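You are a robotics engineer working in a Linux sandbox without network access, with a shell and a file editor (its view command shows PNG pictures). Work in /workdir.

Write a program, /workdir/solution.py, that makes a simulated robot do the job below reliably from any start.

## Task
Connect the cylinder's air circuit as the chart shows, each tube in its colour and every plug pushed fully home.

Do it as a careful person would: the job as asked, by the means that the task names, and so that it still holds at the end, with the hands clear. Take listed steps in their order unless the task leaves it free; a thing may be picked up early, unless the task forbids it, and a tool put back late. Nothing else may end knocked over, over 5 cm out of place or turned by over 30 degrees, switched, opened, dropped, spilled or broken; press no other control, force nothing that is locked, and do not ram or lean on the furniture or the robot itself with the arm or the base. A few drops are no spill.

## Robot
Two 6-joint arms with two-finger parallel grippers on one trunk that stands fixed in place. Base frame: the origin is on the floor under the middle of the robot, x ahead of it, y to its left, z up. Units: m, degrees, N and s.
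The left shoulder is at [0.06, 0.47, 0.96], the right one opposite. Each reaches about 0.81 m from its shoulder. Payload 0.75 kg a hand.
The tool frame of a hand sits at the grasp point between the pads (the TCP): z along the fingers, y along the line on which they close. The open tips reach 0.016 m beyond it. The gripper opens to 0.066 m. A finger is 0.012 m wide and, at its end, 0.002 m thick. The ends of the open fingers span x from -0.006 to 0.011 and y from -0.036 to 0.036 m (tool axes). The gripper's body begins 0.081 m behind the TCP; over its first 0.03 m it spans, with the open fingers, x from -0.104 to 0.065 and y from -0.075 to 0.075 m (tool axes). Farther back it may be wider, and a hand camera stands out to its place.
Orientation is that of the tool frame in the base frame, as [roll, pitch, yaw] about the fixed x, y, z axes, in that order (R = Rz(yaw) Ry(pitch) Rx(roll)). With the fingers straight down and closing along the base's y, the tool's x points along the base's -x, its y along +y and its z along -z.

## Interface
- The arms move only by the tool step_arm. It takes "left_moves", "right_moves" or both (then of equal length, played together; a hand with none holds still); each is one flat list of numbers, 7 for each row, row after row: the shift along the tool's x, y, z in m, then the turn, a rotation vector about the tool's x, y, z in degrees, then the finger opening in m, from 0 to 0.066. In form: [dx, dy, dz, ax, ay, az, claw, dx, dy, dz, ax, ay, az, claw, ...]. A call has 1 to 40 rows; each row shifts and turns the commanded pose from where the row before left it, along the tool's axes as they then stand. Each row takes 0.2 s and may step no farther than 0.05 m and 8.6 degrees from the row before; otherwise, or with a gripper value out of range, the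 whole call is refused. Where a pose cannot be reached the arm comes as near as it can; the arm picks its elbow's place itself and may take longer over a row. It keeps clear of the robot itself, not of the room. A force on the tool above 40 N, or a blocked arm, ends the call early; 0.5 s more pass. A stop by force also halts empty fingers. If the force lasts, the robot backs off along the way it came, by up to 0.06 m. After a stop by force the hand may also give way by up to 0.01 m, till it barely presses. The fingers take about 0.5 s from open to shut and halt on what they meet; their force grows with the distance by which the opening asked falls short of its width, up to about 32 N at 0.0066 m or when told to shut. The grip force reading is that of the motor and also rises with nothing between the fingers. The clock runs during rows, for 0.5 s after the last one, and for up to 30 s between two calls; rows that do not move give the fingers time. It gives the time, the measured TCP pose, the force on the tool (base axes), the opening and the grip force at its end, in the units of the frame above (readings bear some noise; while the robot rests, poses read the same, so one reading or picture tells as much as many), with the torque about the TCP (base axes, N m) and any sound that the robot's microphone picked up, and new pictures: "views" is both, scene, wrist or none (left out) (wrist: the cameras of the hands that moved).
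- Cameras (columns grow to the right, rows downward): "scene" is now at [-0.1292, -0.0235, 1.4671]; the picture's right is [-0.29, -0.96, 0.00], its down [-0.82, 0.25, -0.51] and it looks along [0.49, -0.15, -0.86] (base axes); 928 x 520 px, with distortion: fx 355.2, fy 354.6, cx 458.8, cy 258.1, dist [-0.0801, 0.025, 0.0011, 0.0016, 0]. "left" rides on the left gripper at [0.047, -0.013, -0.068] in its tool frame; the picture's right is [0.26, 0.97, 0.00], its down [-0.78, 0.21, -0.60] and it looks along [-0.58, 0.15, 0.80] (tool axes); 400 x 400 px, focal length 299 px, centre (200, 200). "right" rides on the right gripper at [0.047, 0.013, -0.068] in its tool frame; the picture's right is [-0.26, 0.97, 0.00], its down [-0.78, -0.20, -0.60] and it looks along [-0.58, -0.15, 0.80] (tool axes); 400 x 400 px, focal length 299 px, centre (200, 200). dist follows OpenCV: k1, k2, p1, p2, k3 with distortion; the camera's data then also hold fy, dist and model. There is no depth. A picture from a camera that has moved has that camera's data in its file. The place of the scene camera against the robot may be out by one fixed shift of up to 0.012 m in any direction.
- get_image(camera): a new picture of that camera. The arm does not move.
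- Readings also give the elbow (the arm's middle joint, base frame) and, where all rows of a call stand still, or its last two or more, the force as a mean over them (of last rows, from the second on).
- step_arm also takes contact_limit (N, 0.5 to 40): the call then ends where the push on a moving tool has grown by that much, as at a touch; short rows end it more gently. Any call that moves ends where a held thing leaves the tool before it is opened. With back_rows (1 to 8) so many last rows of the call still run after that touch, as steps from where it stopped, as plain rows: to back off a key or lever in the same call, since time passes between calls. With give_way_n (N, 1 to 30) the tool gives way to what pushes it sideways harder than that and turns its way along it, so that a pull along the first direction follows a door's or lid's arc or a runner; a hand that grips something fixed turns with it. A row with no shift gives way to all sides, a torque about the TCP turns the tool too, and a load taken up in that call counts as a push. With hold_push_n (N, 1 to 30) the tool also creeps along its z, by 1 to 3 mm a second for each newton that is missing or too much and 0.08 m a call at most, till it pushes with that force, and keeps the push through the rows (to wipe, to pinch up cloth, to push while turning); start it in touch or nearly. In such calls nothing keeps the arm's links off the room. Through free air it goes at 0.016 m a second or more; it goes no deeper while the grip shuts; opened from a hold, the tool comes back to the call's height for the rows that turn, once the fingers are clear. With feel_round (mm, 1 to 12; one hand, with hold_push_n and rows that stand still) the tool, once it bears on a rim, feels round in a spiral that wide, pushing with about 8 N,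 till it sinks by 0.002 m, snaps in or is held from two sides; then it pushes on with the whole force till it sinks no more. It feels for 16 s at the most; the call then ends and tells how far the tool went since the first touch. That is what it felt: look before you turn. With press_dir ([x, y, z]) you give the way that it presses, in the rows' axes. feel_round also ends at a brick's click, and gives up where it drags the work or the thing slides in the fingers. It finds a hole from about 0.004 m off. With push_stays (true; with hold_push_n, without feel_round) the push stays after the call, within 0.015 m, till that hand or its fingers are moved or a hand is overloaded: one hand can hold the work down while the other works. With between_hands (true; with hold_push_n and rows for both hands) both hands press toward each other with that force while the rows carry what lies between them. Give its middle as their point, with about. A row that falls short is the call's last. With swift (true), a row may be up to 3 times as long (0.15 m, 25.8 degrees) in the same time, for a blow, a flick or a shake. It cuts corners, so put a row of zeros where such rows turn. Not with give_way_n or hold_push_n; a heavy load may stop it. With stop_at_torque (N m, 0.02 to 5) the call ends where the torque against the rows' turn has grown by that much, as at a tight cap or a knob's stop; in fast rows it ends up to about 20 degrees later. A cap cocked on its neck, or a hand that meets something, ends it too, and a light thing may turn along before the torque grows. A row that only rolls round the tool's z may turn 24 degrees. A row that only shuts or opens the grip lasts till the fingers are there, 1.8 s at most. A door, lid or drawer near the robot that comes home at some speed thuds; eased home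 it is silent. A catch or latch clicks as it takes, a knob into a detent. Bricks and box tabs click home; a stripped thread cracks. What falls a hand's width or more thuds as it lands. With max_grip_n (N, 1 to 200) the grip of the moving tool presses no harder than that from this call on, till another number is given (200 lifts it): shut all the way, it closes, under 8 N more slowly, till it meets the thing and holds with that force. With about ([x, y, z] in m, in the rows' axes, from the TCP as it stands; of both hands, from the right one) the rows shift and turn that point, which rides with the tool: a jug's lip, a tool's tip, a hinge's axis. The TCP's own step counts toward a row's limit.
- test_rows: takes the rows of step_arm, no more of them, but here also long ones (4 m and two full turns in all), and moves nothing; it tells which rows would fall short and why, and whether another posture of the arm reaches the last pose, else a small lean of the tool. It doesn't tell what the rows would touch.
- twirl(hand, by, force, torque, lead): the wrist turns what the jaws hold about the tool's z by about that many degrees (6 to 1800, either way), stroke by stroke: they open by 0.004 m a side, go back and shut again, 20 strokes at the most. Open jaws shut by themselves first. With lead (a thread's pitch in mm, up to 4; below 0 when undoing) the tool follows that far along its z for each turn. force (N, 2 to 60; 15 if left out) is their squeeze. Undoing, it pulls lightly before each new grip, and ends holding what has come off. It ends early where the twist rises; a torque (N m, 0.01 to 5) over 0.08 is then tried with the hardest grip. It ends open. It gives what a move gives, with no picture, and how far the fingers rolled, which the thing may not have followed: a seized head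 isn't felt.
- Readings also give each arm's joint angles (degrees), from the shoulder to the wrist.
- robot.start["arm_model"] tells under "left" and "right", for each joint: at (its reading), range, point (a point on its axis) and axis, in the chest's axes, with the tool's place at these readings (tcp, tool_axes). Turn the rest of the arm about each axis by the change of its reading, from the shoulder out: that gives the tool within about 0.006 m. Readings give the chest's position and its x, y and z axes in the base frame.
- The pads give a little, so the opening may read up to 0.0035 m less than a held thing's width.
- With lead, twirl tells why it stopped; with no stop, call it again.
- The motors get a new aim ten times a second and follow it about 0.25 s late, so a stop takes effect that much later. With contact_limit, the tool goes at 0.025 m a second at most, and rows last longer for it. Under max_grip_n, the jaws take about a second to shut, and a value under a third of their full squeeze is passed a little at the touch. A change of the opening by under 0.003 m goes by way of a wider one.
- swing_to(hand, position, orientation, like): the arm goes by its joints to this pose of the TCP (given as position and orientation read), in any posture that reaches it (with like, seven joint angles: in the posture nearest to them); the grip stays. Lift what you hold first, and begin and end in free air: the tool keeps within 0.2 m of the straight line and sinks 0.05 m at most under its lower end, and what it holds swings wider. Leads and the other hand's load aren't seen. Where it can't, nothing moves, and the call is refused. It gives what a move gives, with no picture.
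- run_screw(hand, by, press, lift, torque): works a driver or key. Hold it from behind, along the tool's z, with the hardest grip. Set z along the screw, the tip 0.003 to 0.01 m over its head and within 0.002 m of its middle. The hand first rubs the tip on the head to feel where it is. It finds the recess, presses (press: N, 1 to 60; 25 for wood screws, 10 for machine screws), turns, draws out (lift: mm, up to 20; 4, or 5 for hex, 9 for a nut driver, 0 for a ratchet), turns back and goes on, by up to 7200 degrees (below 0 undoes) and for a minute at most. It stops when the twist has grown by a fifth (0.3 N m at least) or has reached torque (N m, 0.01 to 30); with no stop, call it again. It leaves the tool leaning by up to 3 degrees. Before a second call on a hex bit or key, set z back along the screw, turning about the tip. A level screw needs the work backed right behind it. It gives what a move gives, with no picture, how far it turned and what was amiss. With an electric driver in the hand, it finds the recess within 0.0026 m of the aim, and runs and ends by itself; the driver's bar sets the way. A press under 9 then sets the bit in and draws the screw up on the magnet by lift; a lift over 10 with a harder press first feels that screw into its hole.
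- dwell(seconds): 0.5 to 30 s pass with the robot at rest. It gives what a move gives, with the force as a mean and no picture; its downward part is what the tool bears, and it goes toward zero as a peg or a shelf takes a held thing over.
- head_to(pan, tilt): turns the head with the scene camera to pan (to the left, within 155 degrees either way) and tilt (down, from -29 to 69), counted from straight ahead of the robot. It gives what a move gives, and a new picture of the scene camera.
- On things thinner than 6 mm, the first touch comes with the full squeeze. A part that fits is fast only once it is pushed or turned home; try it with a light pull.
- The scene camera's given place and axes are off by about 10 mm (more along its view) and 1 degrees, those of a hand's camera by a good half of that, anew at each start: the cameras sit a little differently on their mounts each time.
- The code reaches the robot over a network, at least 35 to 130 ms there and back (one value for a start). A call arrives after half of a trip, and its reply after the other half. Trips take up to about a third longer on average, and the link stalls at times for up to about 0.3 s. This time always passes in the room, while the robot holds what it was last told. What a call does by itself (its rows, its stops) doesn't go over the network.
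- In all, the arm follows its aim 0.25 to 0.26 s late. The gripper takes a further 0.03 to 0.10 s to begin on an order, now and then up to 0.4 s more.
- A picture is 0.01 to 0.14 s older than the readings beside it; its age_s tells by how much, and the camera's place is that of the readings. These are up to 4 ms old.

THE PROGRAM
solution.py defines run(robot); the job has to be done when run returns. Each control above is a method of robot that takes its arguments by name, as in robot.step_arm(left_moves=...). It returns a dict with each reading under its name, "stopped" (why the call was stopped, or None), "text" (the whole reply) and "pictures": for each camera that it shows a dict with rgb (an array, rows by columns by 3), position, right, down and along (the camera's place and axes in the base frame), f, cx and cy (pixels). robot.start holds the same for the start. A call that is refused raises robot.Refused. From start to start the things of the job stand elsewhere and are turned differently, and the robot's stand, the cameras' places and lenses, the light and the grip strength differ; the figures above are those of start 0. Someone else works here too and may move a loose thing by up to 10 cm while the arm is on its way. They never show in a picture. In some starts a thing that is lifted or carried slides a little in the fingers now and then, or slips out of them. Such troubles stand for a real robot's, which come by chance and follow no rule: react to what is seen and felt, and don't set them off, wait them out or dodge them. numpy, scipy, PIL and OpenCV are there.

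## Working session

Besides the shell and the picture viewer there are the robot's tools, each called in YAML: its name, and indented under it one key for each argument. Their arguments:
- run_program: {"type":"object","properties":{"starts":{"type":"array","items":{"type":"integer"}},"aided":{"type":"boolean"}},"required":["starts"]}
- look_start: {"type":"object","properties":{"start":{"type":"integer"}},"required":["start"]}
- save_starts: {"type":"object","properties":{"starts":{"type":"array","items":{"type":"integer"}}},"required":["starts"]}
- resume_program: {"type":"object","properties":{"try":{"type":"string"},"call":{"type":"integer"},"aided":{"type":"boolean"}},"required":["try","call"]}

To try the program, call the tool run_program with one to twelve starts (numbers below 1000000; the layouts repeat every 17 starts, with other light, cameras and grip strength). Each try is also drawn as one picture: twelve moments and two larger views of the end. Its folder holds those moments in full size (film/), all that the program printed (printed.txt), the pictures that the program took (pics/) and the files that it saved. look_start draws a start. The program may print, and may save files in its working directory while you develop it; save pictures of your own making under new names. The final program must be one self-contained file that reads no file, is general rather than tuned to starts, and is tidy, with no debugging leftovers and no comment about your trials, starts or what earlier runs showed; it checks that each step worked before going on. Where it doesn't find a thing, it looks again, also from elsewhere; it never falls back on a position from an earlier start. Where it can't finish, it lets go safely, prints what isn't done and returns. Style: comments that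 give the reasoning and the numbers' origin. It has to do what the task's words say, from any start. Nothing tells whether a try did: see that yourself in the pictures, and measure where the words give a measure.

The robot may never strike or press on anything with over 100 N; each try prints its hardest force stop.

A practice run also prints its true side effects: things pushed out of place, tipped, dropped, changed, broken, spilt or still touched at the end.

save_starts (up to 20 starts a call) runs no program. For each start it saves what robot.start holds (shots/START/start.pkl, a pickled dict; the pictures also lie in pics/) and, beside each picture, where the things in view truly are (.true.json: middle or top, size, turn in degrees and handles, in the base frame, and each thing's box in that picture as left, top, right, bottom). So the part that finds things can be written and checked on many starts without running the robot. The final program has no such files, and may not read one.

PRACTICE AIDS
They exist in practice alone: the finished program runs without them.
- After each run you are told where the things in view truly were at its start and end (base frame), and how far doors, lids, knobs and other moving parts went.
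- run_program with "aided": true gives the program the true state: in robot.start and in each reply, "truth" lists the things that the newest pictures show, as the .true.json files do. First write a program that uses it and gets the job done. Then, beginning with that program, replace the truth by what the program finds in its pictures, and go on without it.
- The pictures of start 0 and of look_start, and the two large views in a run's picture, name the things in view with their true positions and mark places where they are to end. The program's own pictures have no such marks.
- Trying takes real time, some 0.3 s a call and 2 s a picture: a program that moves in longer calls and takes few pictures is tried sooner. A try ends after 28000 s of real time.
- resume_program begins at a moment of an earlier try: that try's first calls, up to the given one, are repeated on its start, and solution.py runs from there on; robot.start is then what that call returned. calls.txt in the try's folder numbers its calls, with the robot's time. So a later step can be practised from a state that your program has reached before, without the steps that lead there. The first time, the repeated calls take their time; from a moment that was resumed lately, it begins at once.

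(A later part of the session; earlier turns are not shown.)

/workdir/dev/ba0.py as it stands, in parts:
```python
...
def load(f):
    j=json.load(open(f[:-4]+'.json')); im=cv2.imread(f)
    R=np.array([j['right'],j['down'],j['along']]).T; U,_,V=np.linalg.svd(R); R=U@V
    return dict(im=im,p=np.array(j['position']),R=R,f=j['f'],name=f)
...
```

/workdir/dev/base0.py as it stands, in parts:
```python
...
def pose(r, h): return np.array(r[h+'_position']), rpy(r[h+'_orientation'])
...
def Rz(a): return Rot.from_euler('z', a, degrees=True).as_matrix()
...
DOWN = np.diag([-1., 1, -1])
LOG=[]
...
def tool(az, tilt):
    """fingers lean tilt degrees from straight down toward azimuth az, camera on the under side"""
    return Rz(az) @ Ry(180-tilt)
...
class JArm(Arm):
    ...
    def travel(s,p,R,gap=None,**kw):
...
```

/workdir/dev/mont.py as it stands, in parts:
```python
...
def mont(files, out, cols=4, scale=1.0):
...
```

```bash
cd /workdir; cat dev/mont.py; cat dev/ba0.py; ls runs/006_start0 runs/006_start0/pics; cat runs/006_start0/calls.txt; sed -n '/^def run/,$p' solution.py
```

```text
import sys, cv2, numpy as np, os
def mont(files, out, cols=4, scale=1.0):
    ims=[]
    for f in files:
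        im=cv2.imread(f) if isinstance(f,str) else f
        if scale!=1: im=cv2.resize(im,None,fx=scale,fy=scale,interpolation=cv2.INTER_CUBIC if scale>1 else cv2.INTER_AREA)
        if isinstance(f,str):
            im=im.copy(); cv2.putText(im,os.path.basename(f)[:-4],(4,14),0,0.5,(0,0,0),3); cv2.putText(im,os.path.basename(f)[:-4],(4,14),0,0.5,(0,255,255),1)
        ims.append(im)
    H=max(i.shape[0] for i in ims); W=max(i.shape[1] for i in ims)
    cols=min(cols,len(ims)); rows=(len(ims)+cols-1)//cols
    M=np.zeros((rows*H,cols*W,3),np.uint8)
    for k,im in enumerate(ims): M[k//cols*H:k//cols*H+im.shape[0],k%cols*W:k%cols*W+im.shape[1]]=im
    cv2.imwrite(out,M)
if __name__=='__main__':
    mont(sys.argv[3:], '/tmp/m.png', int(sys.argv[1]), float(sys.argv[2]))
import sys; sys.path.insert(0,'/workdir/dev')
from base0 import *
import json,glob
from scipy.optimize import least_squares
def load(f):
    j=json.load(open(f[:-4]+'.json')); im=cv2.imread(f)
    R=np.array([j['right'],j['down'],j['along']]).T; U,_,V=np.linalg.svd(R); R=U@V
    return dict(im=im,p=np.array(j['position']),R=R,f=j['f'],name=f)
def proj(c,P):
    X=(np.atleast_2d(P)-c['p'])@c['R']; return X[:,:2]/X[:,2:]*c['f']+199.5
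def holes(im):
    """dark discs inside blue"""
    f=im.astype(np.float32); b,g,r=f[...,0],f[...,1],f[...,2]
    blue=((b-r)>0.38*b)&((b-g)>0.2*b)&(b>60)
    n,lab,st,ce=cv2.connectedComponentsWithStats((~blue).astype(np.uint8),connectivity=4)
    out=[]
    for k in range(1,n):
        if 6<st[k,4]<3000 and st[k,0]>0 and st[k,1]>0 and st[k,0]+st[k,2]<400 and st[k,1]+st[k,3]<400:
            m=lab==k
            if f[m].max(1).min()<110: out.append((ce[k],st[k,4]))
    return out
if __name__=='__main__':
    fs=[f for f in sorted(glob.glob('/workdir/runs/00[23]_start0/pics/*png')) if 'scene' not in f]
    cams=[load(f) for f in fs]
    g=lambda s:[c for c in cams if s in c['name']][0]
    def hit(c,uv,z):
        d=c['R']@np.array([(uv[0]-199.5)/299,(uv[1]-199.5)/299,1]); return c['p']+d*(z-c['p'][2])/d[2]
    a=g('003_start0/pics/004_right'); b=g('003_start0/pics/018_left')
    for k,uv in dict(M1=(146,85),M2=(92,130),M4=(147,152),M14=(206,149),R=(96,237),C=(199,269),P2=(267,227),P1=(299,240),B=(338,171)).items(): print(k,hit(a,uv,0.795).round(3))
    for k,uv in dict(A=(156,160),B=(105,185),P1=(186,241),P2=(148,255),C=(165,312),R=(84,337),M14=(33,252),M4=(12,275)).items(): print(k,hit(b,uv,0.795).round(3))
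    for c in cams:
        print(c['name'][14:],[(tuple(h[0].round(1).tolist()),int(h[1])) for h in holes(c['im'])])
runs/006_start0:
calls.txt
film
film.png
log.pkl
pics
printed.txt
solution.py

runs/006_start0/pics:
000_left.json
000_left.png
000_right.json
000_right.png
000_scene.json
000_scene.png
002_scene.json
002_scene.png
010_left.json
010_left.png
012_left.json
012_left.png
012_scene.json
012_scene.png
013_left.json
013_left.png
013_scene.json
013_scene.png
014_left.json
014_left.png
014_scene.json
014_scene.png
015_left.json
015_left.png
015_scene.json
015_scene.png
016_scene.json
016_scene.png
018_scene.json
018_scene.png
020_scene.json
020_scene.png
022_left.json
022_left.png
022_scene.json
022_scene.png
023_scene.json
023_scene.png
025_scene.json
025_scene.png
027_scene.json
027_scene.png
029_left.json
029_left.png
029_scene.json
029_scene.png
030_scene.json
030_scene.png
032_scene.json
032_scene.png
034_scene.json
034_scene.png
036_right.json
036_right.png
038_left.json
038_left.png
038_scene.json
038_scene.png
041_left.json
041_left.png
041_scene.json
041_scene.png
042_left.json
042_left.png
042_scene.json
042_scene.png
043_left.json
043_left.png
043_scene.json
043_scene.png
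044_left.json
044_left.png
044_scene.json
044_scene.png
045_left.json
045_left.png
045_scene.json
045_scene.png
1 3.2 s step_arm
2 4.6 s head_to
3 11.2 s step_arm
4 12.8 s step_arm
5 13.7 s step_arm
6 14.5 s step_arm
7 15.3 s step_arm
8 16.1 s step_arm
9 17.0 s step_arm
10 18.7 s step_arm
11 20.4 s step_arm
12 21.8 s step_arm
13 23.2 s step_arm
14 23.3 s get_image
15 24.4 s dwell
16 24.5 s get_image
17 25.6 s dwell
18 25.6 s get_image
19 26.7 s dwell
20 34.2 s step_arm
21 34.3 s get_image
22 35.4 s dwell
23 35.4 s get_image
24 36.5 s dwell
25 36.6 s get_image
26 37.7 s dwell
27 39.9 s step_arm
28 40.0 s get_image
29 41.1 s dwell
30 41.1 s get_image
31 42.2 s dwell
32 42.3 s get_image
33 43.4 s dwell
34 50.8 s step_arm
35 53.2 s step_arm
36 60.6 s step_arm
37 62.0 s step_arm
38 63.5 s step_arm
39 65.0 s step_arm
40 66.4 s step_arm
41 68.0 s step_arm
def run(robot):
    L, R = JArm(robot,'left'), JArm(robot,'right')
    R.travel([0.3,-0.45,1.05], DOWN)
    r = robot.head_to(pan=10, tilt=45)
    T=pick(L,(0.503,0.252),-94,'red')
    for z in (0.85,0.95,1.03,1.1):
        r=L.travel([0.47,0.27,z],T,views='both'); show(r,'red')
    for i in range(3): r=robot.get_image(camera='scene'); show(r,'red'); robot.dwell(seconds=0.5)
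    r=L.travel([0.47,0.27,1.1],tool(-26,58),views='both'); show(r,'red')
    for i in range(3): r=robot.get_image(camera='scene'); show(r,'red'); robot.dwell(seconds=0.5)
    r=L.travel([0.40,0.1,1.12],tool(-47,58),views='both'); show(r,'red')
    for i in range(3): r=robot.get_image(camera='scene'); show(r,'red'); robot.dwell(seconds=0.5)
    R.travel([0.33,-0.12,0.93],tool(55,50),views='wrist')
    r=L.travel([0.50,0.25,1.1],tool(-26,58),views='both'); show(r,'red')
    R.travel([0.3,-0.45,1.05], DOWN)
    for p in ([0.5,0.25,1.0],[0.52,0.21,0.94],[0.55,0.15,0.9],[0.59,0.07,0.88],[0.615,0.0,0.86]):
        r=L.travel(p,tool(azi('left',p),58),views='both'); show(r,'red')
    pickle.dump(LOG, open('log.pkl','wb'))
```

```bash
cd /workdir; P=runs/006_start0/pics; python3 dev/mont.py 2 1 $P/002_scene.png $P/015_scene.png $P/022_scene.png $P/029_scene.png $P/041_scene.png $P/045_scene.png
```

```text
(no output)
```

View /tmp/m.png

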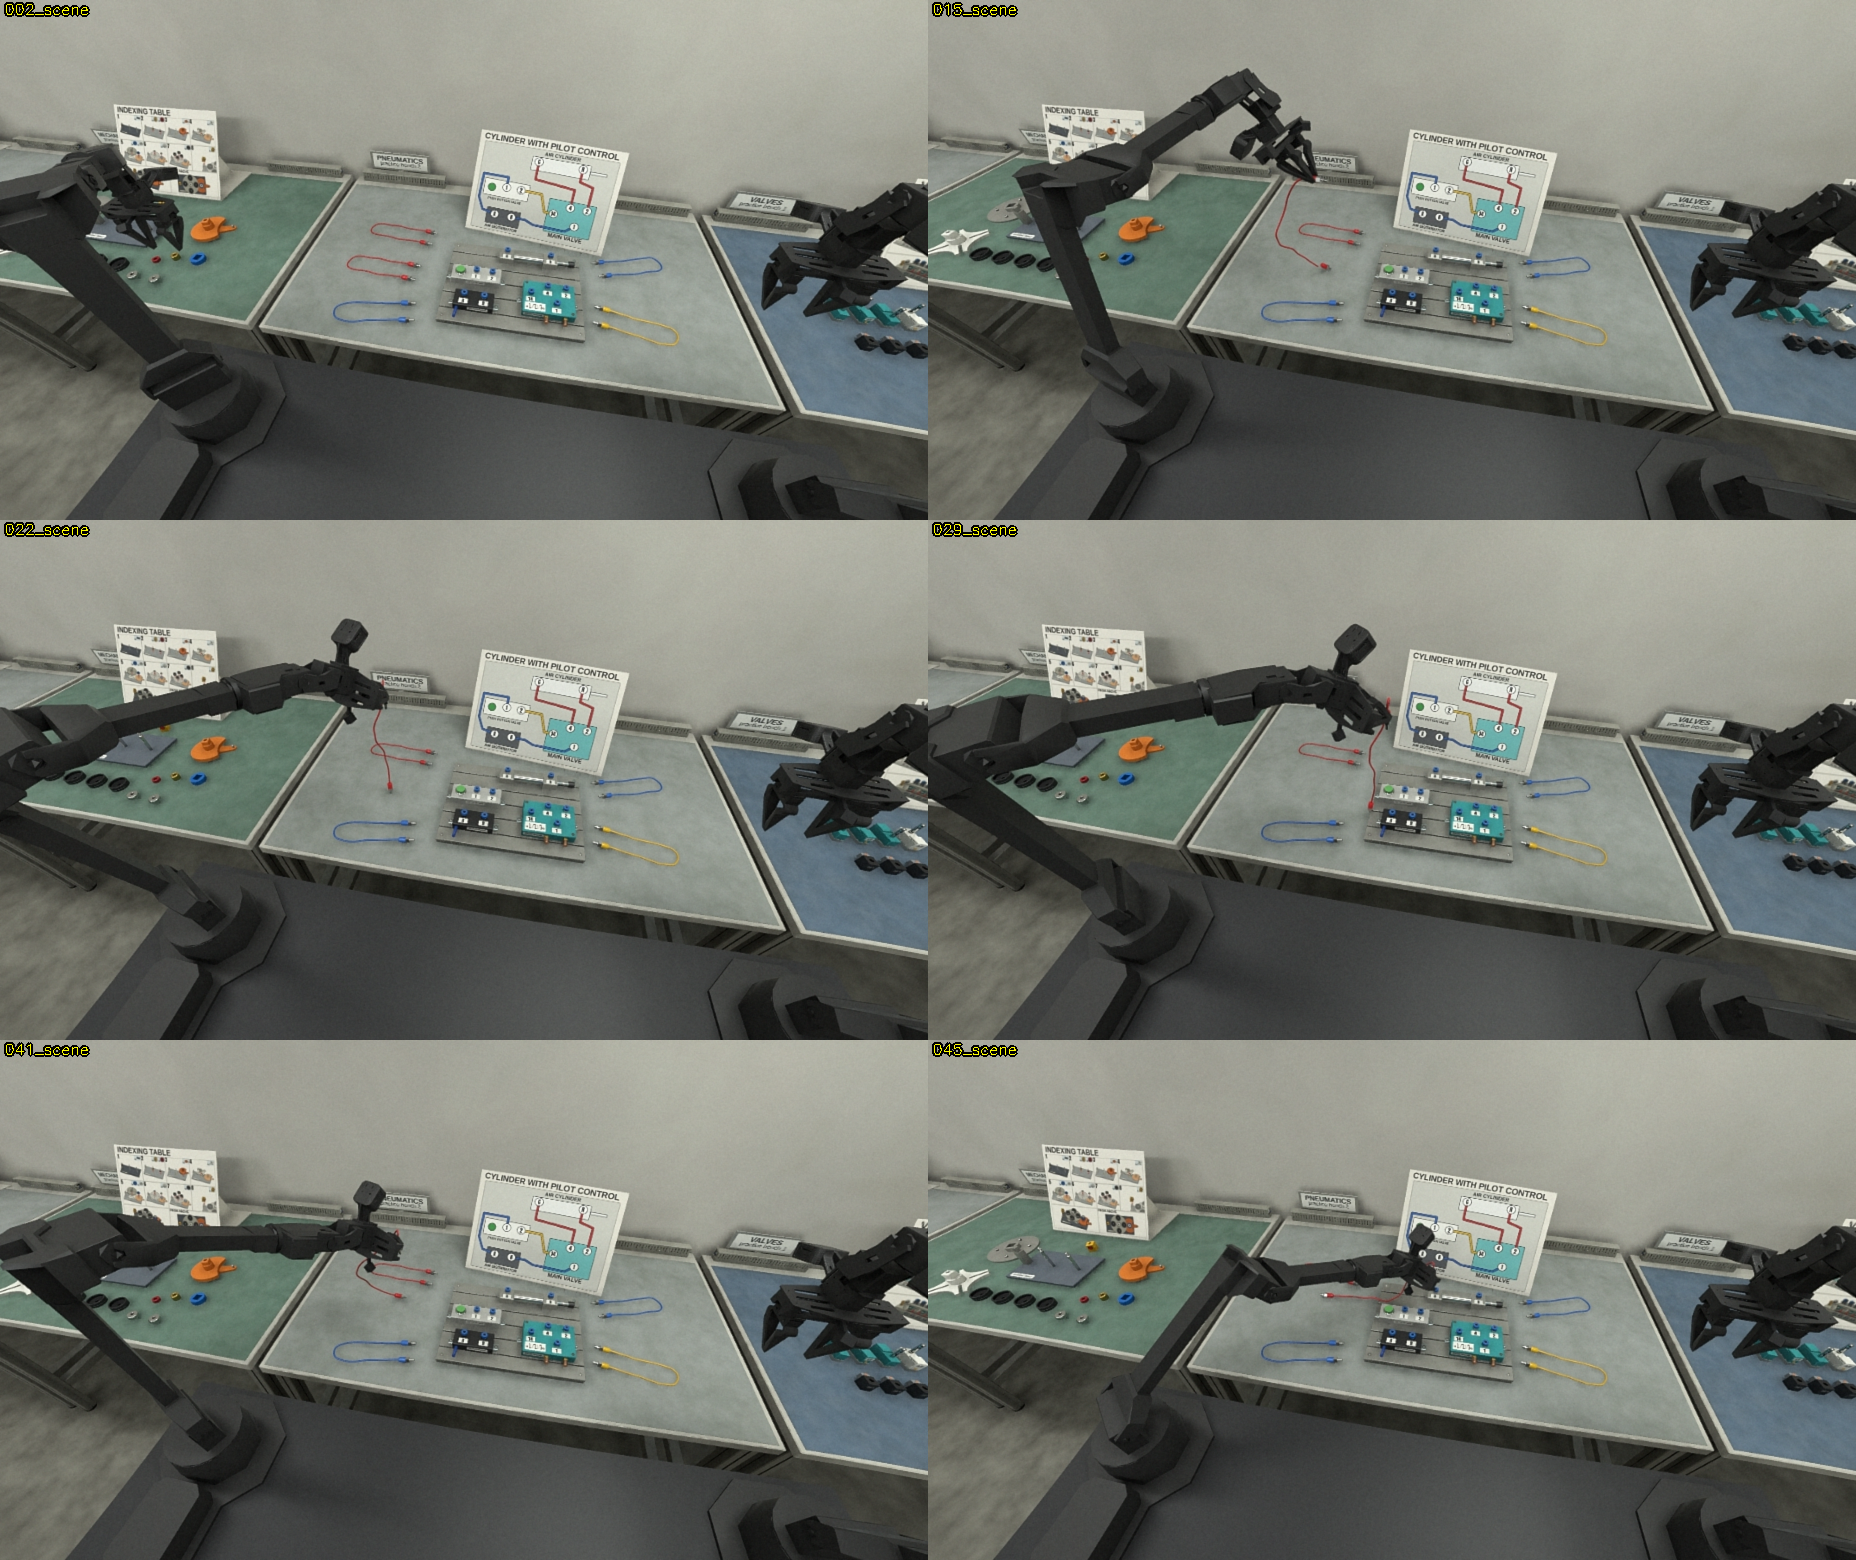

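```bash
cd /workdir; P=runs/006_start0/pics; python3 dev/mont.py 4 1 $P/010_left.png $P/012_left.png $P/015_left.png $P/022_left.png $P/029_left.png $P/036_right.png $P/038_left.png $P/041_left.png $P/042_left.png $P/043_left.png $P/044_left.png $P/045_left.png; ls runs/00[345]_start0/pics | grep png | tr '\n' ' '
```

```text
000_left.png 000_right.png 000_scene.png 003_scene.png 004_right.png 005_right.png 006_right.png 008_right.png 009_right.png 010_right.png 011_right.png 013_right.png 014_right.png 015_right.png 018_left.png 019_left.png 020_left.png 022_left.png 023_left.png 024_left.png 025_left.png 027_left.png 031_right.png 031_scene.png 032_right.png 032_scene.png 033_right.png 034_right.png 035_right.png 036_right.png 037_right.png 039_right.png 039_scene.png 040_right.png 040_scene.png 041_right.png 041_scene.png 042_right.png 042_scene.png 043_left.png 044_right.png 044_scene.png 045_left.png 000_left.png 000_right.png 000_scene.png 002_scene.png 004_right.png 004_scene.png 005_right.png 006_right.png 007_right.png 008_right.png 009_right.png 009_scene.png 010_right.png 010_scene.png 011_right.png 011_scene.png 012_right.png 012_scene.png 013_left.png 014_right.png 014_scene.png 015_right.png 016_right.png 017_right.png 018_right.png 019_right.png 021_right.png 022_left.png 023_right.png 024_right.png 025_left.png 026_right.png 027_right.png 028_left.png 030_right.png 031_right.png 032_left.png 033_right.png 034_right.png 035_left.png 036_right.png 038_right.png 039_left.png 031_right.png 032_right.png 033_right.png 035_right.png 036_right.png 037_right.png 038_right.png 040_right.png 041_right.png 042_right.png 043_right.png 044_right.png 046_right.png 047_right.png 048_right.png 049_right.png 051_right.png 052_right.png 052_scene.png 053_left.png 054_right.png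 054_scene.png 055_left.png 055_scene.png 
```

View /tmp/m.png

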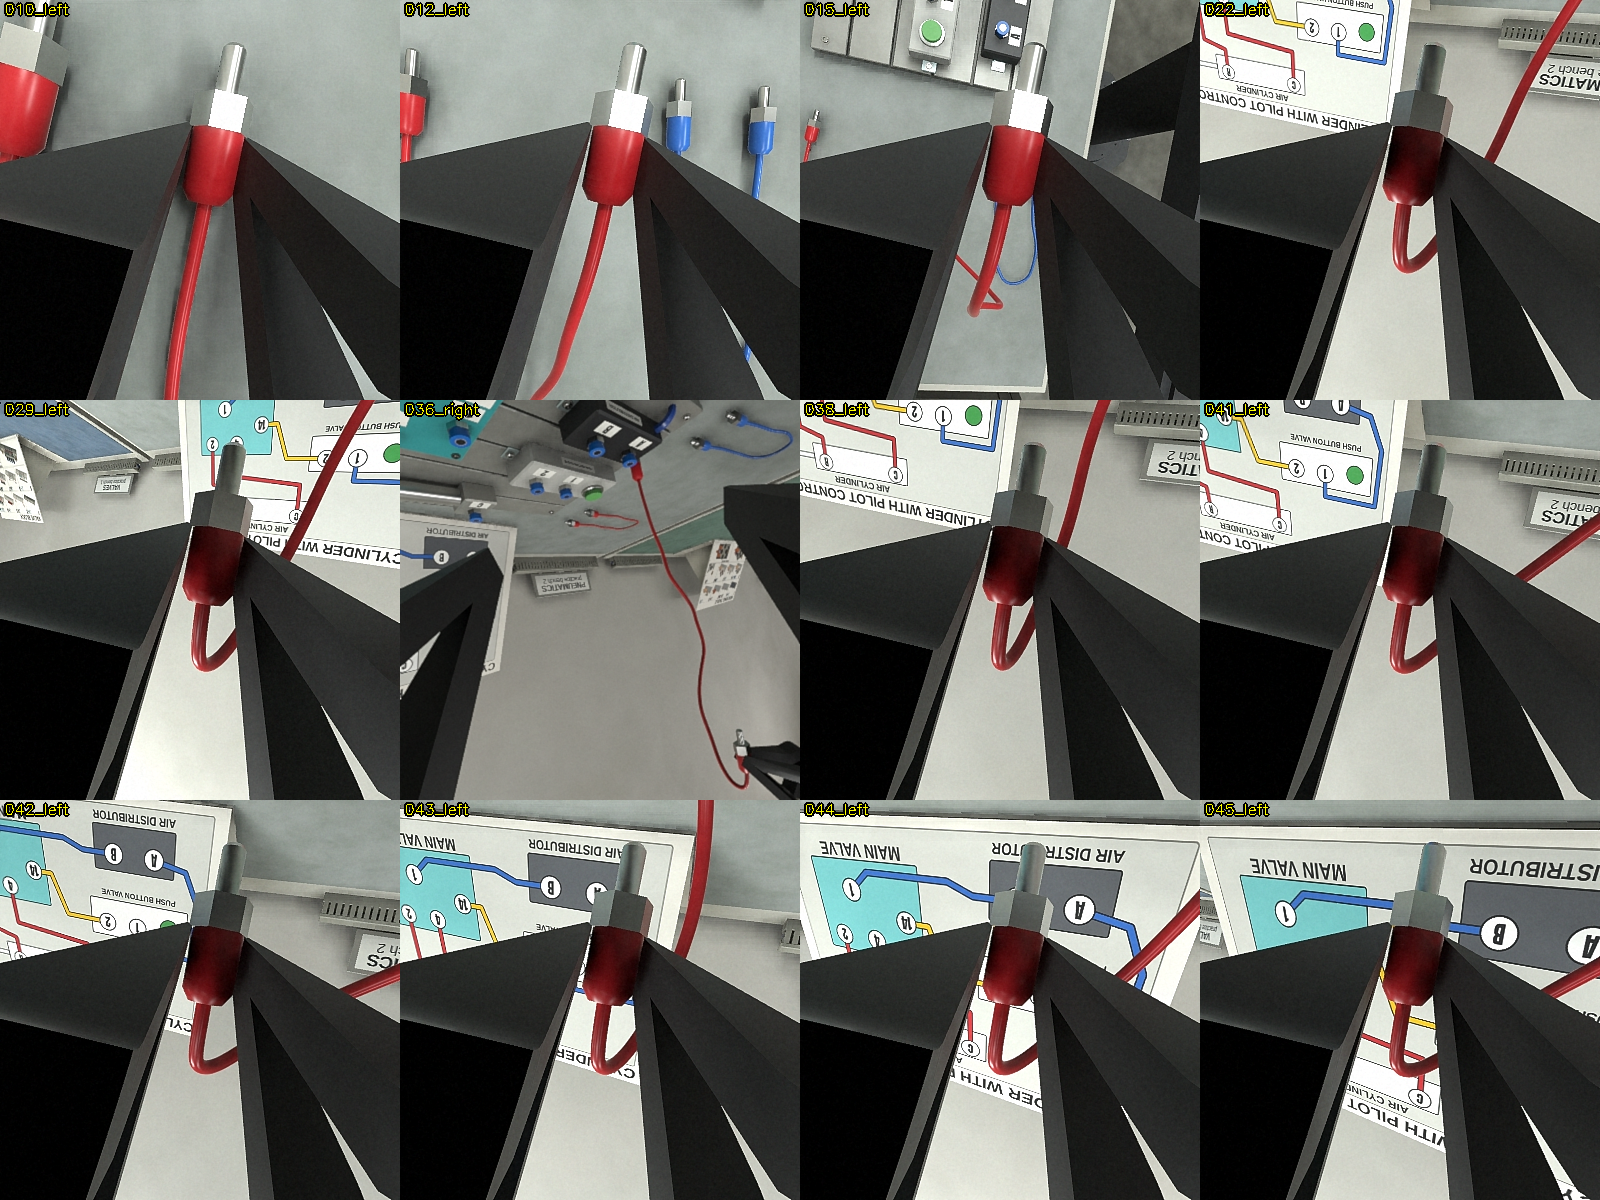

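```bash
cd /workdir; P=runs/004_start0/pics; Q=runs/005_start0/pics; python3 dev/mont.py 4 1 $P/014_right.png $P/015_right.png $P/017_right.png $P/019_right.png $P/021_right.png $P/022_left.png $P/024_right.png $P/025_left.png $Q/033_right.png $Q/042_right.png $Q/051_right.png $Q/053_left.png; cat runs/005_start0/printed.txt | cut -c1-250 | head -60
```

```text
F0.0 r cmd [ 0.4734 -0.0752  0.8087] err [ 1.7 -0.5  7.3] dq [-0.1 -0.9  0.  -0.   0.6  0.3] F [-4.1, -7.1, 6.3] gap 0.0135  t 42.9 real 1.0 [ 44.  38. 107.   1. -23.  -1.]
     [([0.481, -0.073, 0.81], 66.0, 2, [0.79, 0.83]), ([0.494, -0.23, 0.749], -14.0, 69, [0.733, 0.766])]
[] [0.4751, -0.0757, 0.816] [179.3, 58.3, -137.6]
F0.0 r cmd [ 0.4734 -0.0752  0.8062] err [ 2.2 -0.6  7.1] dq [-0.2 -0.9  0.   0.   0.6  0.3] F [-3.1, -4.5, 5.4] gap 0.0135  t 43.7 real 1.4 [ 44.  38. 107.   1. -23.  -1.]
     [([0.482, -0.074, 0.808], 66.0, 2, [0.788, 0.828]), ([0.494, -0.23, 0.749], -13.0, 69, [0.733, 0.766])]
[] [0.4756, -0.0758, 0.8133] [179.4, 58.3, -137.6]
F3.0 r cmd [ 0.471  -0.0776  0.7971] err [ 4.6  1.7 12.8] dq [-0.1 -1.1 -0.3  0.5 -0.  -0.2] F [-2.9, -4.9, 7.8] gap 0.0135  t 45.1 real 2.2 [ 44.  39. 108.   1. -24.  -1.]
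     [([0.482, -0.074, 0.804], 66.0, 2, [0.784, 0.824]), ([0.494, -0.23, 0.749], -13.0, 69, [0.733, 0.766])]
[] [0.4756, -0.0759, 0.8099] [179.6, 58.5, -137.5]
F6.0 r cmd [ 0.4685 -0.08    0.7881] err [ 7.2  4.3 20.4] dq [-0.2 -1.6 -0.5 -0.1 -0.3  0.1] F [-2.2, -5.1, 11.4] gap 0.0135  t 46.5 real 1.4 [ 44.  40. 108.   1. -24.  -1.]
     [([0.482, -0.073, 0.803], 66.0, 3, [0.783, 0.823]), ([0.494, -0.23, 0.749], -13.0, 69, [0.733, 0.766])]
[] [0.4757, -0.0757, 0.8085] [179.9, 58.6, -137.0]
F9.0 r cmd [ 0.4659 -0.0825  0.7817] err [ 9.2  6.  23.3] dq [-0.1 -1.7 -0.8  0.2 -0.4  0. ] F [2.8, 1.5, 9.5] gap 0.0135  t 47.9 real 1.3 [ 44.  40. 108.   1. -23.  -1.]
     [([0.481, -0.074, 0.799], 66.0, 1, [0.779, 0.819]), ([0.494, -0.23, 0.749], -13.0, 69, [0.733, 0.766])]
['heard: snap'] [0.4751, -0.0765, 0.805] [179.6, 58.3, -137.4]
F12.0 r cmd [ 0.4633 -0.085   0.7753] err [11.7  8.4 29.2] dq [-0.3 -2.1 -1.1 -0.6 -0.6  0.5] F [4.7, 1.6, 11.2] gap 0.0135  t 49.1 real 1.1 [ 44.  41. 108.   1. -23.  -1.]
     [([0.481, -0.074, 0.799], 66.0, 0, [0.779, 0.818]), ([0.494, -0.23, 0.749], -13.0, 69, [0.733, 0.766])]
[] [0.475, -0.0766, 0.8045] [179.6, 58.2, -137.2]
F15.0 r cmd [ 0.4606 -0.0876  0.769 ] err [14.4 10.9 35.5] dq [-0.2 -2.5 -1.4  0.  -0.9  0.1] F [6.9, 3.4, 15.8] gap 0.0135  t 50.3 real 1.5 [ 44.  41. 109.   1. -23.  -1.]
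     [([0.481, -0.074, 0.798], 65.0, 0, [0.779, 0.818]), ([0.494, -0.23, 0.749], -13.0, 69, [0.733, 0.766])]
[] [0.475, -0.0767, 0.8045] [179.7, 58.2, -137.3]
F18.0 r cmd [ 0.4578 -0.0902  0.7627] err [17.3 13.4 41.8] dq [-0.3 -2.9 -1.7 -0.5 -1.1  0.5] F [7.1, 4.6, 17.4] gap 0.0135  t 51.5 real 1.1 [ 44.  41. 109.   1. -23.  -1.]
     [([0.481, -0.074, 0.798], 65.0, 0, [0.779, 0.818]), ([0.494, -0.23, 0.749], -13.0, 69, [0.733, 0.766])]
[] [0.4751, -0.0768, 0.8045] [179.7, 58.2, -137.1]
F21.0 r cmd [ 0.455  -0.0929  0.7566] err [20.  16.  47.9] dq [-0.2 -3.3 -2.  -0.3 -1.3  0.4] F [6.9, 5.5, 19.9] gap 0.0135  t 52.6 real 1.2 [ 44.  42. 109.   1. -23.  -1.]
     [([0.481, -0.074, 0.798], 65.0, 0, [0.779, 0.818]), ([0.494, -0.23, 0.749], -13.0, 69, [0.733, 0.766])]
[] [0.475, -0.0769, 0.8045] [179.6, 58.2, -137.3]
F24.0 r cmd [ 0.4521 -0.0956  0.7504] err [22.9 18.4 53.8] dq [-0.3 -3.8 -2.2 -0.3 -1.5  0.2] F [8.6, 7.0, 23.4] gap 0.0135  t 53.8 real 1.1 [ 44.  42. 110.   1. -22.  -1.]
     [([0.481, -0.074, 0.798], 65.0, 1, [0.779, 0.818]), ([0.494, -0.23, 0.749], -13.0, 69, [0.733, 0.766])]
[] [0.475, -0.0772, 0.8042] [179.9, 58.1, -137.0]
F27.0 r cmd [ 0.4492 -0.0984  0.7444] err [25.7 20.9 59.5] dq [-0.4 -4.3 -2.4 -0.9 -1.6  0.7] F [12.1, 8.4, 23.5] gap 0.0135  t 55.0 real 1.2 [ 44.  43. 110.   1. -22.  -1.]
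     [([0.481, -0.074, 0.798], 65.0, 1, [0.779, 0.818]), ([0.494, -0.23, 0.749], -13.0, 69, [0.733, 0.766])]
[] [0.4749, -0.0775, 0.8039] [179.7, 58.0, -137.0]
F30.0 r cmd [ 0.4463 -0.1012  0.7384] err [28.5 23.6 65.6] dq [-0.2 -4.7 -2.7 -0.  -1.8 -0.1] F [13.9, 9.9, 27.8] gap 0.0135  t 56.2 real 1.5 [ 44.  43. 110.   1. -22.  -1.]
     [([0.481, -0.074, 0.798], 64.0, 1, [0.779, 0.818]), ([0.494, -0.23, 0.749], -13.0, 69, [0.733, 0.766])]
[] [0.4748, -0.0776, 0.804] [180.0, 58.0, -136.9]
F33.0 r cmd [ 0.4432 -0.1041  0.7324] err [31.6 26.4 71.6] dq [-0.3 -5.2 -3.  -0.5 -2.1  0. ] F [17.1, 12.8, 31.0] gap 0.0135  t 57.5 real 1.1 [ 44.  44. 110.   1. -22.  -1.]
     [([0.481, -0.074, 0.799], 64.0, 1, [0.779, 0.818]), ([0.494, -0.23, 0.749], -13.0, 69, [0.733, 0.766])]
[] [0.4748, -0.0777, 0.804] [-179.6, 58.1, -136.3]
F36.0 r cmd [ 0.4401 -0.1071  0.7266] err [34.5 29.3 77.5] dq [-0.3 -5.6 -3.2 -0.2 -2.4 -0.1] F [19.4, 14.5, 30.4] gap 0.0135  t 58.7 real 1.2 [ 44.  44. 111.   1. -22.  -1.]
     [([0.481, -0.074, 0.799], 64.0, 1, [0.779, 0.818]), ([0.494, -0.23, 0.749], -13.0, 69, [0.733, 0.766])]
[] [0.4746, -0.0778, 0.8041] [-179.7, 58.1, -136.6]
 r cmd [ 0.4734 -0.0752  0.8032] err [ 1.  -1.7  0.4] dq [-0.3 -0.   0.1 -0.8  0.   0.7] F [-0.1, -2.1, 1.9] gap 0.0135  t 61.1 real 1.9 [ 44.  39. 107.   1. -24.  -1.]
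     [([0.481, -0.074, 0.799], 64.0, 2, [0.779, 0.818]), ([0.494, -0.23, 0.749], -13.0, 69, [0.733, 0.766])]
 r cmd [ 0.4734 -0.0752  0.8032] err [-0.2 -1.1 -0.6] dq [-0.  -0.   0.  -0.1  0.4  0.2] F [-2.4, -2.8, 0.9] gap 0.0305  t 62.1 real 1.1 [ 44.  39. 107.   1. -24.  -1.]
     [([0.481, -0.074, 0.799], 64.0, 1, [0.779, 0.818]), ([0.494, -0.23, 0.749], -13.0, 69, [0.733, 0.766])]
 r cmd [ 0.4488 -0.0985  0.8544] err [ 0.4  0.  -8.4] dq [ 0.   1.2 -0.6 -0.   0.4  0.2] F [2.9, 3.0, -2.7] gap 0.0305  t 64.0 real 2.2 [ 44.  27. 116.   1. -21.  -1.]
     [([0.481, -0.074, 0.799], 64.0, 1, [0.779, 0.818])]
 r cmd [ 0.3 -0.4  1. ] err [0.7 2.9 0.7] dq [ 0.2  0.2 -0.2  0.7 -0.2 -0.4] F [2.6, 0.3, 0.8] gap 0.0305  t 67.8 real 2.6 [ 14. -39. 140.   4.  49.  -8.]
     [([0.481, -0.074, 0.799], 64.0, 1, [0.779, 0.818]), ([0.494, -0.23, 0.749], -13.0, 69, [0.733, 0.766])]
 l cmd [0.3 0.4 1. ] err [ 1.9 -0.9 -1.4] dq [ 1.   1.  -0.5 -1.4  0.1  0.8] F [2.4, 0.4, 0.4] gap 0.0659  t 71.6 real 2.6 [ 14. -39. 140.   4.  49.  -8.]
     [([0.481, -0.074, 0.799], 64.0, 1, [0.779, 0.818]), ([0.494, -0.23, 0.749], -13.0, 69, [0.733, 0.766])]
```

View /tmp/m.png

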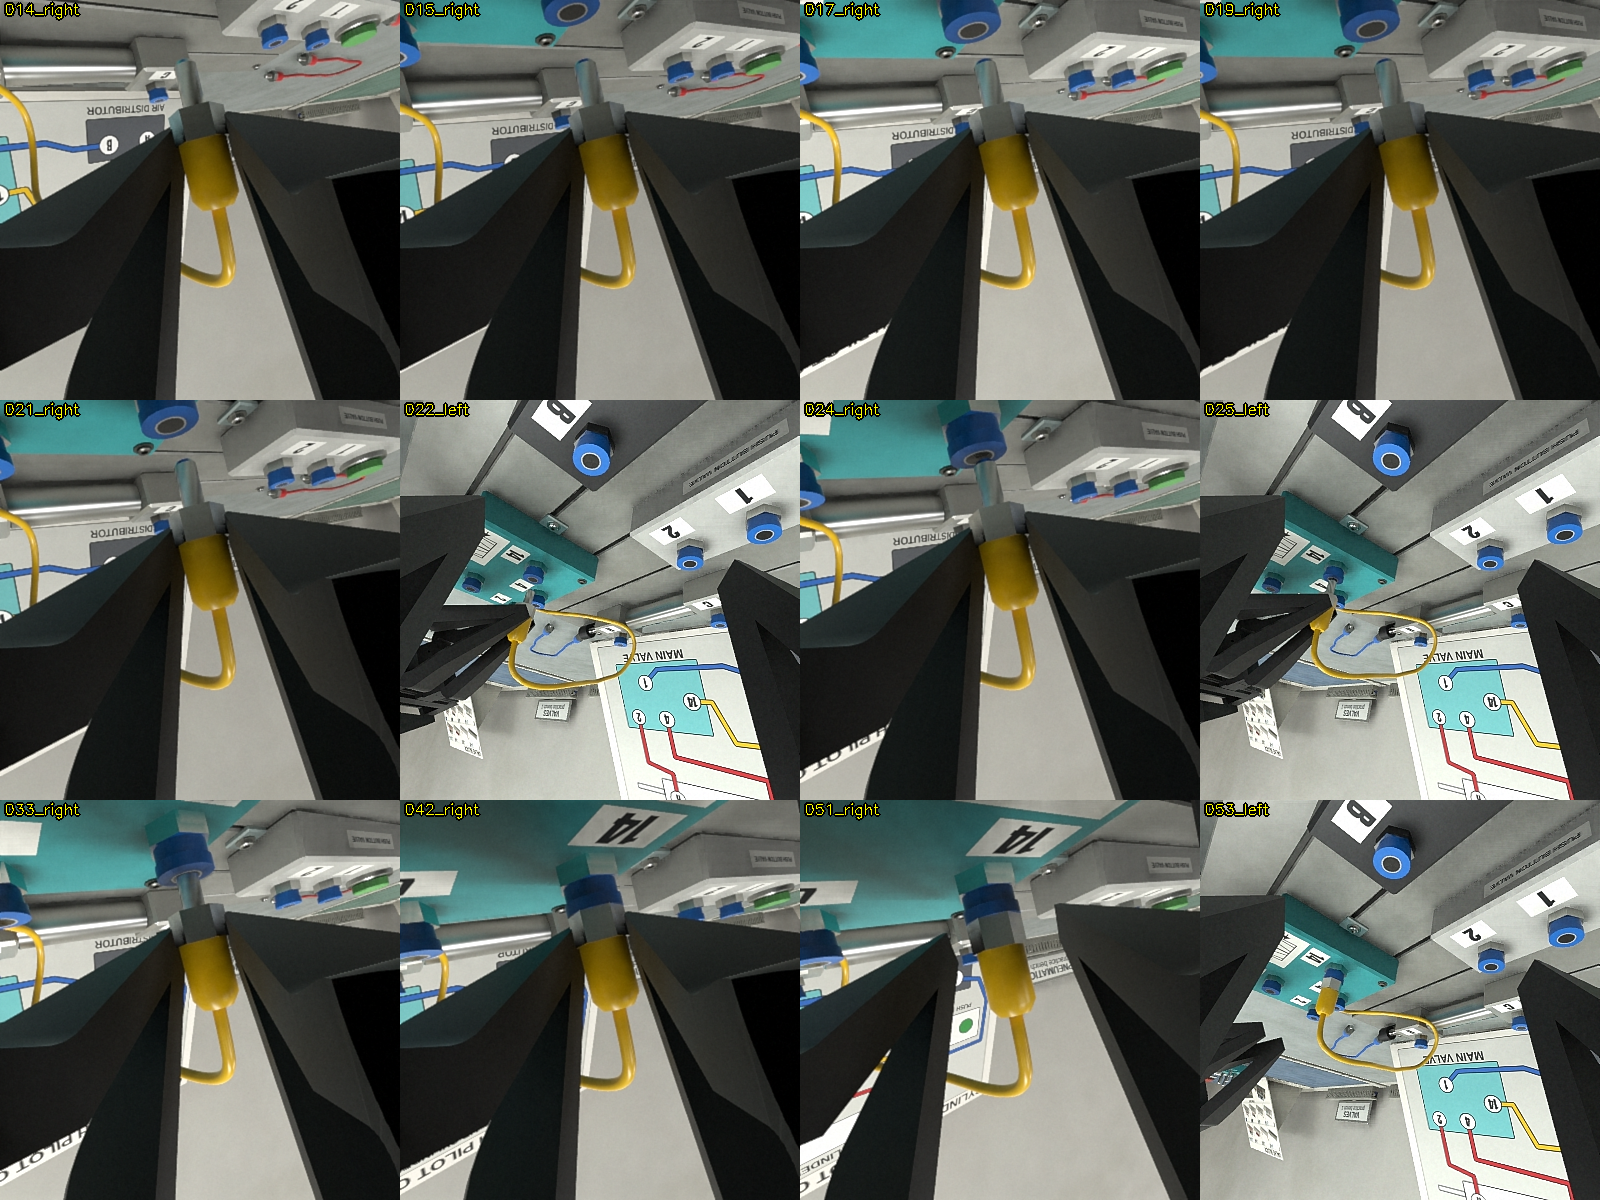

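```bash
cd /workdir; cat dev/base0.py > solution.py; cat >> solution.py <<'E'
def run(robot):
    L, R = JArm(robot,'left'), JArm(robot,'right')
    R.travel([0.3,-0.45,1.05], DOWN)
    r = robot.head_to(pan=5, tilt=12)
    c=r['pictures']['scene']; print(c['position'],c['along'])
    p=np.array([0.26,-0.06,1.38])
    L.travel([0.3,0.3,1.2],tool(-40,80),gap=0.0135)
    for roll in (0,45,90,135,-45,-90):
        T=tool(-90,90)@Rz(roll)
        r=L.travel(p,T,views='scene')
    r=L.travel(p,tool(-90,90)@Rz(-90),gap=0.035,views='scene')
    r=L.travel(p,tool(-90,90)@Rz(-90),gap=0.066,views='scene')
    pickle.dump(LOG, open('log.pkl','wb'))
E
```

```text
(no output)
```

run_program:
  starts: [0]

```text
start 0: the program ran to its end; ended at 47 s after 13 calls; force stops 0; side effects: none; picture: runs/007_start0/film.png
truly, at the start (base frame, m): blue air tube middle [0.377, 0.332, 0.743]; blue tube plug middle [0.369, 0.221, 0.746], turned 9.0 degrees; blue tube plug middle [0.421, 0.229, 0.746], turned 9.0 degrees; blue air tube middle [0.67, -0.38, 0.743]; blue tube plug middle [0.611, -0.284, 0.746], turned 18.0 degrees; blue tube plug middle [0.66, -0.268, 0.746], turned 18.0 degrees; yellow air tube middle [0.446, -0.365, 0.743]; yellow tube plug middle [0.44, -0.253, 0.746], turned -10.0 degrees; yellow tube plug middle [0.491, -0.263, 0.746], turned -10.0 degrees; red air tube middle [0.687, 0.343, 0.743]; red tube plug middle [0.65, 0.238, 0.746], turned -6.0 degrees; red tube plug middle [0.701, 0.232, 0.746], turned -6.0 degrees; red air tube middle [0.535, 0.359, 0.743]; red tube plug middle [0.503, 0.252, 0.746], turned -4.0 degrees; red tube plug middle [0.555, 0.249, 0.746], turned -4.0 degrees; hand wheel middle [0.46, 0.885, 0.747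], turned -90.0 degrees
truly, at the end (base frame, m): blue air tube middle [0.67, -0.38, 0.743]; blue tube plug middle [0.611, -0.284, 0.746], turned 18.0 degrees; blue tube plug middle [0.66, -0.268, 0.746], turned 18.0 degrees; yellow air tube middle [0.446, -0.365, 0.743]; red air tube middle [0.687, 0.343, 0.743]; red tube plug middle [0.65, 0.238, 0.746], turned -6.0 degrees; red tube plug middle [0.701, 0.232, 0.746], turned -6.0 degrees; red air tube middle [0.535, 0.359, 0.743]; red tube plug middle [0.555, 0.249, 0.746], turned -4.0 degrees
 r cmd [ 0.3  -0.45  1.05] err [2.  2.1 0.2] dq [-0.1  0.6 -0.5  0.6  0.1 -0.4] F [2.8, 0.4, 1.8] gap 0.0659  t 3.2 real 1.1 [  5. -22. 114.   0.  88.   5.]
[-0.0877  0.0103  1.5549] [ 0.9742  0.0836 -0.2097]
 l cmd [0.3 0.3 1.2] err [-1.3 -0.4 -7.3] dq [ 1.3 -0.1  0.7 -4.  -0.6  2.8] F [-2.0, 0.6, -1.3] gap 0.0135  t 9.4 real 1.5 [ 26. -52. 134.  38.  23. -38.]
 l cmd [ 0.26 -0.06  1.38] err [ -1.9  -6.5 -14.2] dq [ 0.9  0.1  1.6 -1.8 -0.7  0.3] F [-2.9, 4.0, -4.4] gap 0.0135  t 13.5 real 2.2 [ 59.  12.  51.  53.  41. -45.]
 l cmd [ 0.26 -0.06  1.38] err [ -1.3  -8.6 -13.2] dq [ 0.9  0.8  0.3 -1.9 -0.3  0.7] F [-0.8, 0.9, -0.4] gap 0.0135  t 15.7 real 1.6 [ 59.  12.  51.  53.  41. -90.]
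 l cmd [ 0.26 -0.06  1.38] err [ -1.4  -8.9 -14. ] dq [ 0.8  0.8  0.5 -1.3 -0.3 -0.2] F [0.5, -0.7, 1.7] gap 0.0135  t 17.9 real 1.7 [  59.   12.   51.   53.   41. -135.]
 l cmd [ 0.26 -0.06  1.38] err [ -0.6  -6.7 -12.1] dq [ 0.7  0.4  1.  -1.1  0.6 -0.3] F [-3.0, 4.2, -4.7] gap 0.0135  t 32.6 real 5.8 [  59.   12.   51. -127.  -41.    0.]
 l cmd [ 0.26 -0.06  1.38] err [ -3.2  -7.  -12.6] dq [ 0.9  0.4  0.6 -2.1  0.   0.2] F [-3.5, 4.6, -4.4] gap 0.0135  t 42.6 real 4.4 [59. 12. 51. 53. 41.  0.]
 l cmd [ 0.26 -0.06  1.38] err [ -2.4  -8.4 -12. ] dq [ 0.9  0.8  0.3 -1.2 -0.1 -0.2] F [-0.3, 1.6, -0.5] gap 0.0135  t 44.8 real 1.6 [59. 12. 51. 53. 41. 45.]
 l cmd [ 0.26 -0.06  1.38] err [ -2.7  -8.4 -11.9] dq [ 0.8  0.8  0.3 -1.  -0.1 -0.2] F [-0.6, 0.2, 0.8] gap 0.0354  t 45.8 real 1.1 [59. 12. 51. 53. 41. 45.]
 l cmd [ 0.26 -0.06  1.38] err [ -1.2  -9.  -12.7] dq [ 0.9  0.9  0.4 -1.2 -0.5 -0.1] F [1.1, -0.8, 2.4] gap 0.0659  t 46.8 real 1.2 [59. 12. 51. 53. 41. 45.]
```

```bash
cd /workdir; cat > /tmp/a.py <<'E'
import sys; sys.path.insert(0,'/workdir/dev')
from base0 import *; from mont import mont
import glob,json
LOG=pickle.load(open('runs/007_start0/log.pkl','rb'))
ims=[]
for tag,h,q,p,R,r in LOG:
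    if 'scene' not in r['pictures']: continue
    c=r['pictures']['scene']; im=c['rgb'][...,::-1].astype(np.float32)
    im=(255*(im/255)**0.55).astype(np.uint8)
    p,R=pose(r,'left'); Rc=np.array([c['right'],c['down'],c['along']]).T
    # resample into the tool plane facing the camera
    v=R.T@(np.array(c['position'])-p); 
    ax=1 if abs(v[1])>abs(v[0]) else 0
    u=np.array([v[1],-v[0],0]); u/=np.linalg.norm(u)
    e=np.eye(3)[1-ax] if abs(u[1-ax])>0.9 else u
    Z,X=np.meshgrid(np.arange(-0.26,0.04,0.0005),np.arange(-0.14,0.14,0.0005))
    P=p+(X[...,None]*e+Z[...,None]*np.array([0,0,1]))@R.T
    K=np.array([[c['f'],0,c['cx']],[0,c.get('fy',c['f']),c['cy']],[0,0,1]])
    uv=cv2.projectPoints(((P-c['position'])@Rc).reshape(-1,3),np.zeros(3),np.zeros(3),K,np.array(c['dist']))[0].reshape(*Z.shape,2).astype(np.float32)
    o=cv2.remap(im,uv[...,0],uv[...,1],cv2.INTER_CUBIC)
    for k in range(-260,41,20):
        x=(k+260)*2; o[::4,min(x,599)]=(0,0,255) if k else (0,255,0); cv2.putText(o,str(k),(x-12,10),0,0.3,(255,0,0))
    for k in range(-140,141,20):
        y=(k+140)*2; o[min(y,559),::4]=(0,0,255) if k else (0,255,0); cv2.putText(o,str(k),(570,y),0,0.3,(255,0,0))
    cv2.putText(o,str(e.round(2))+str(v.round(2)),(10,550),0,0.5,(0,255,255))
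    ims.append(o)
mont([ims[i] for i in (0,1,2,3,5,7)],'/tmp/m.png',3)
E
python3 /tmp/a.py
```

```text
(no output)
```

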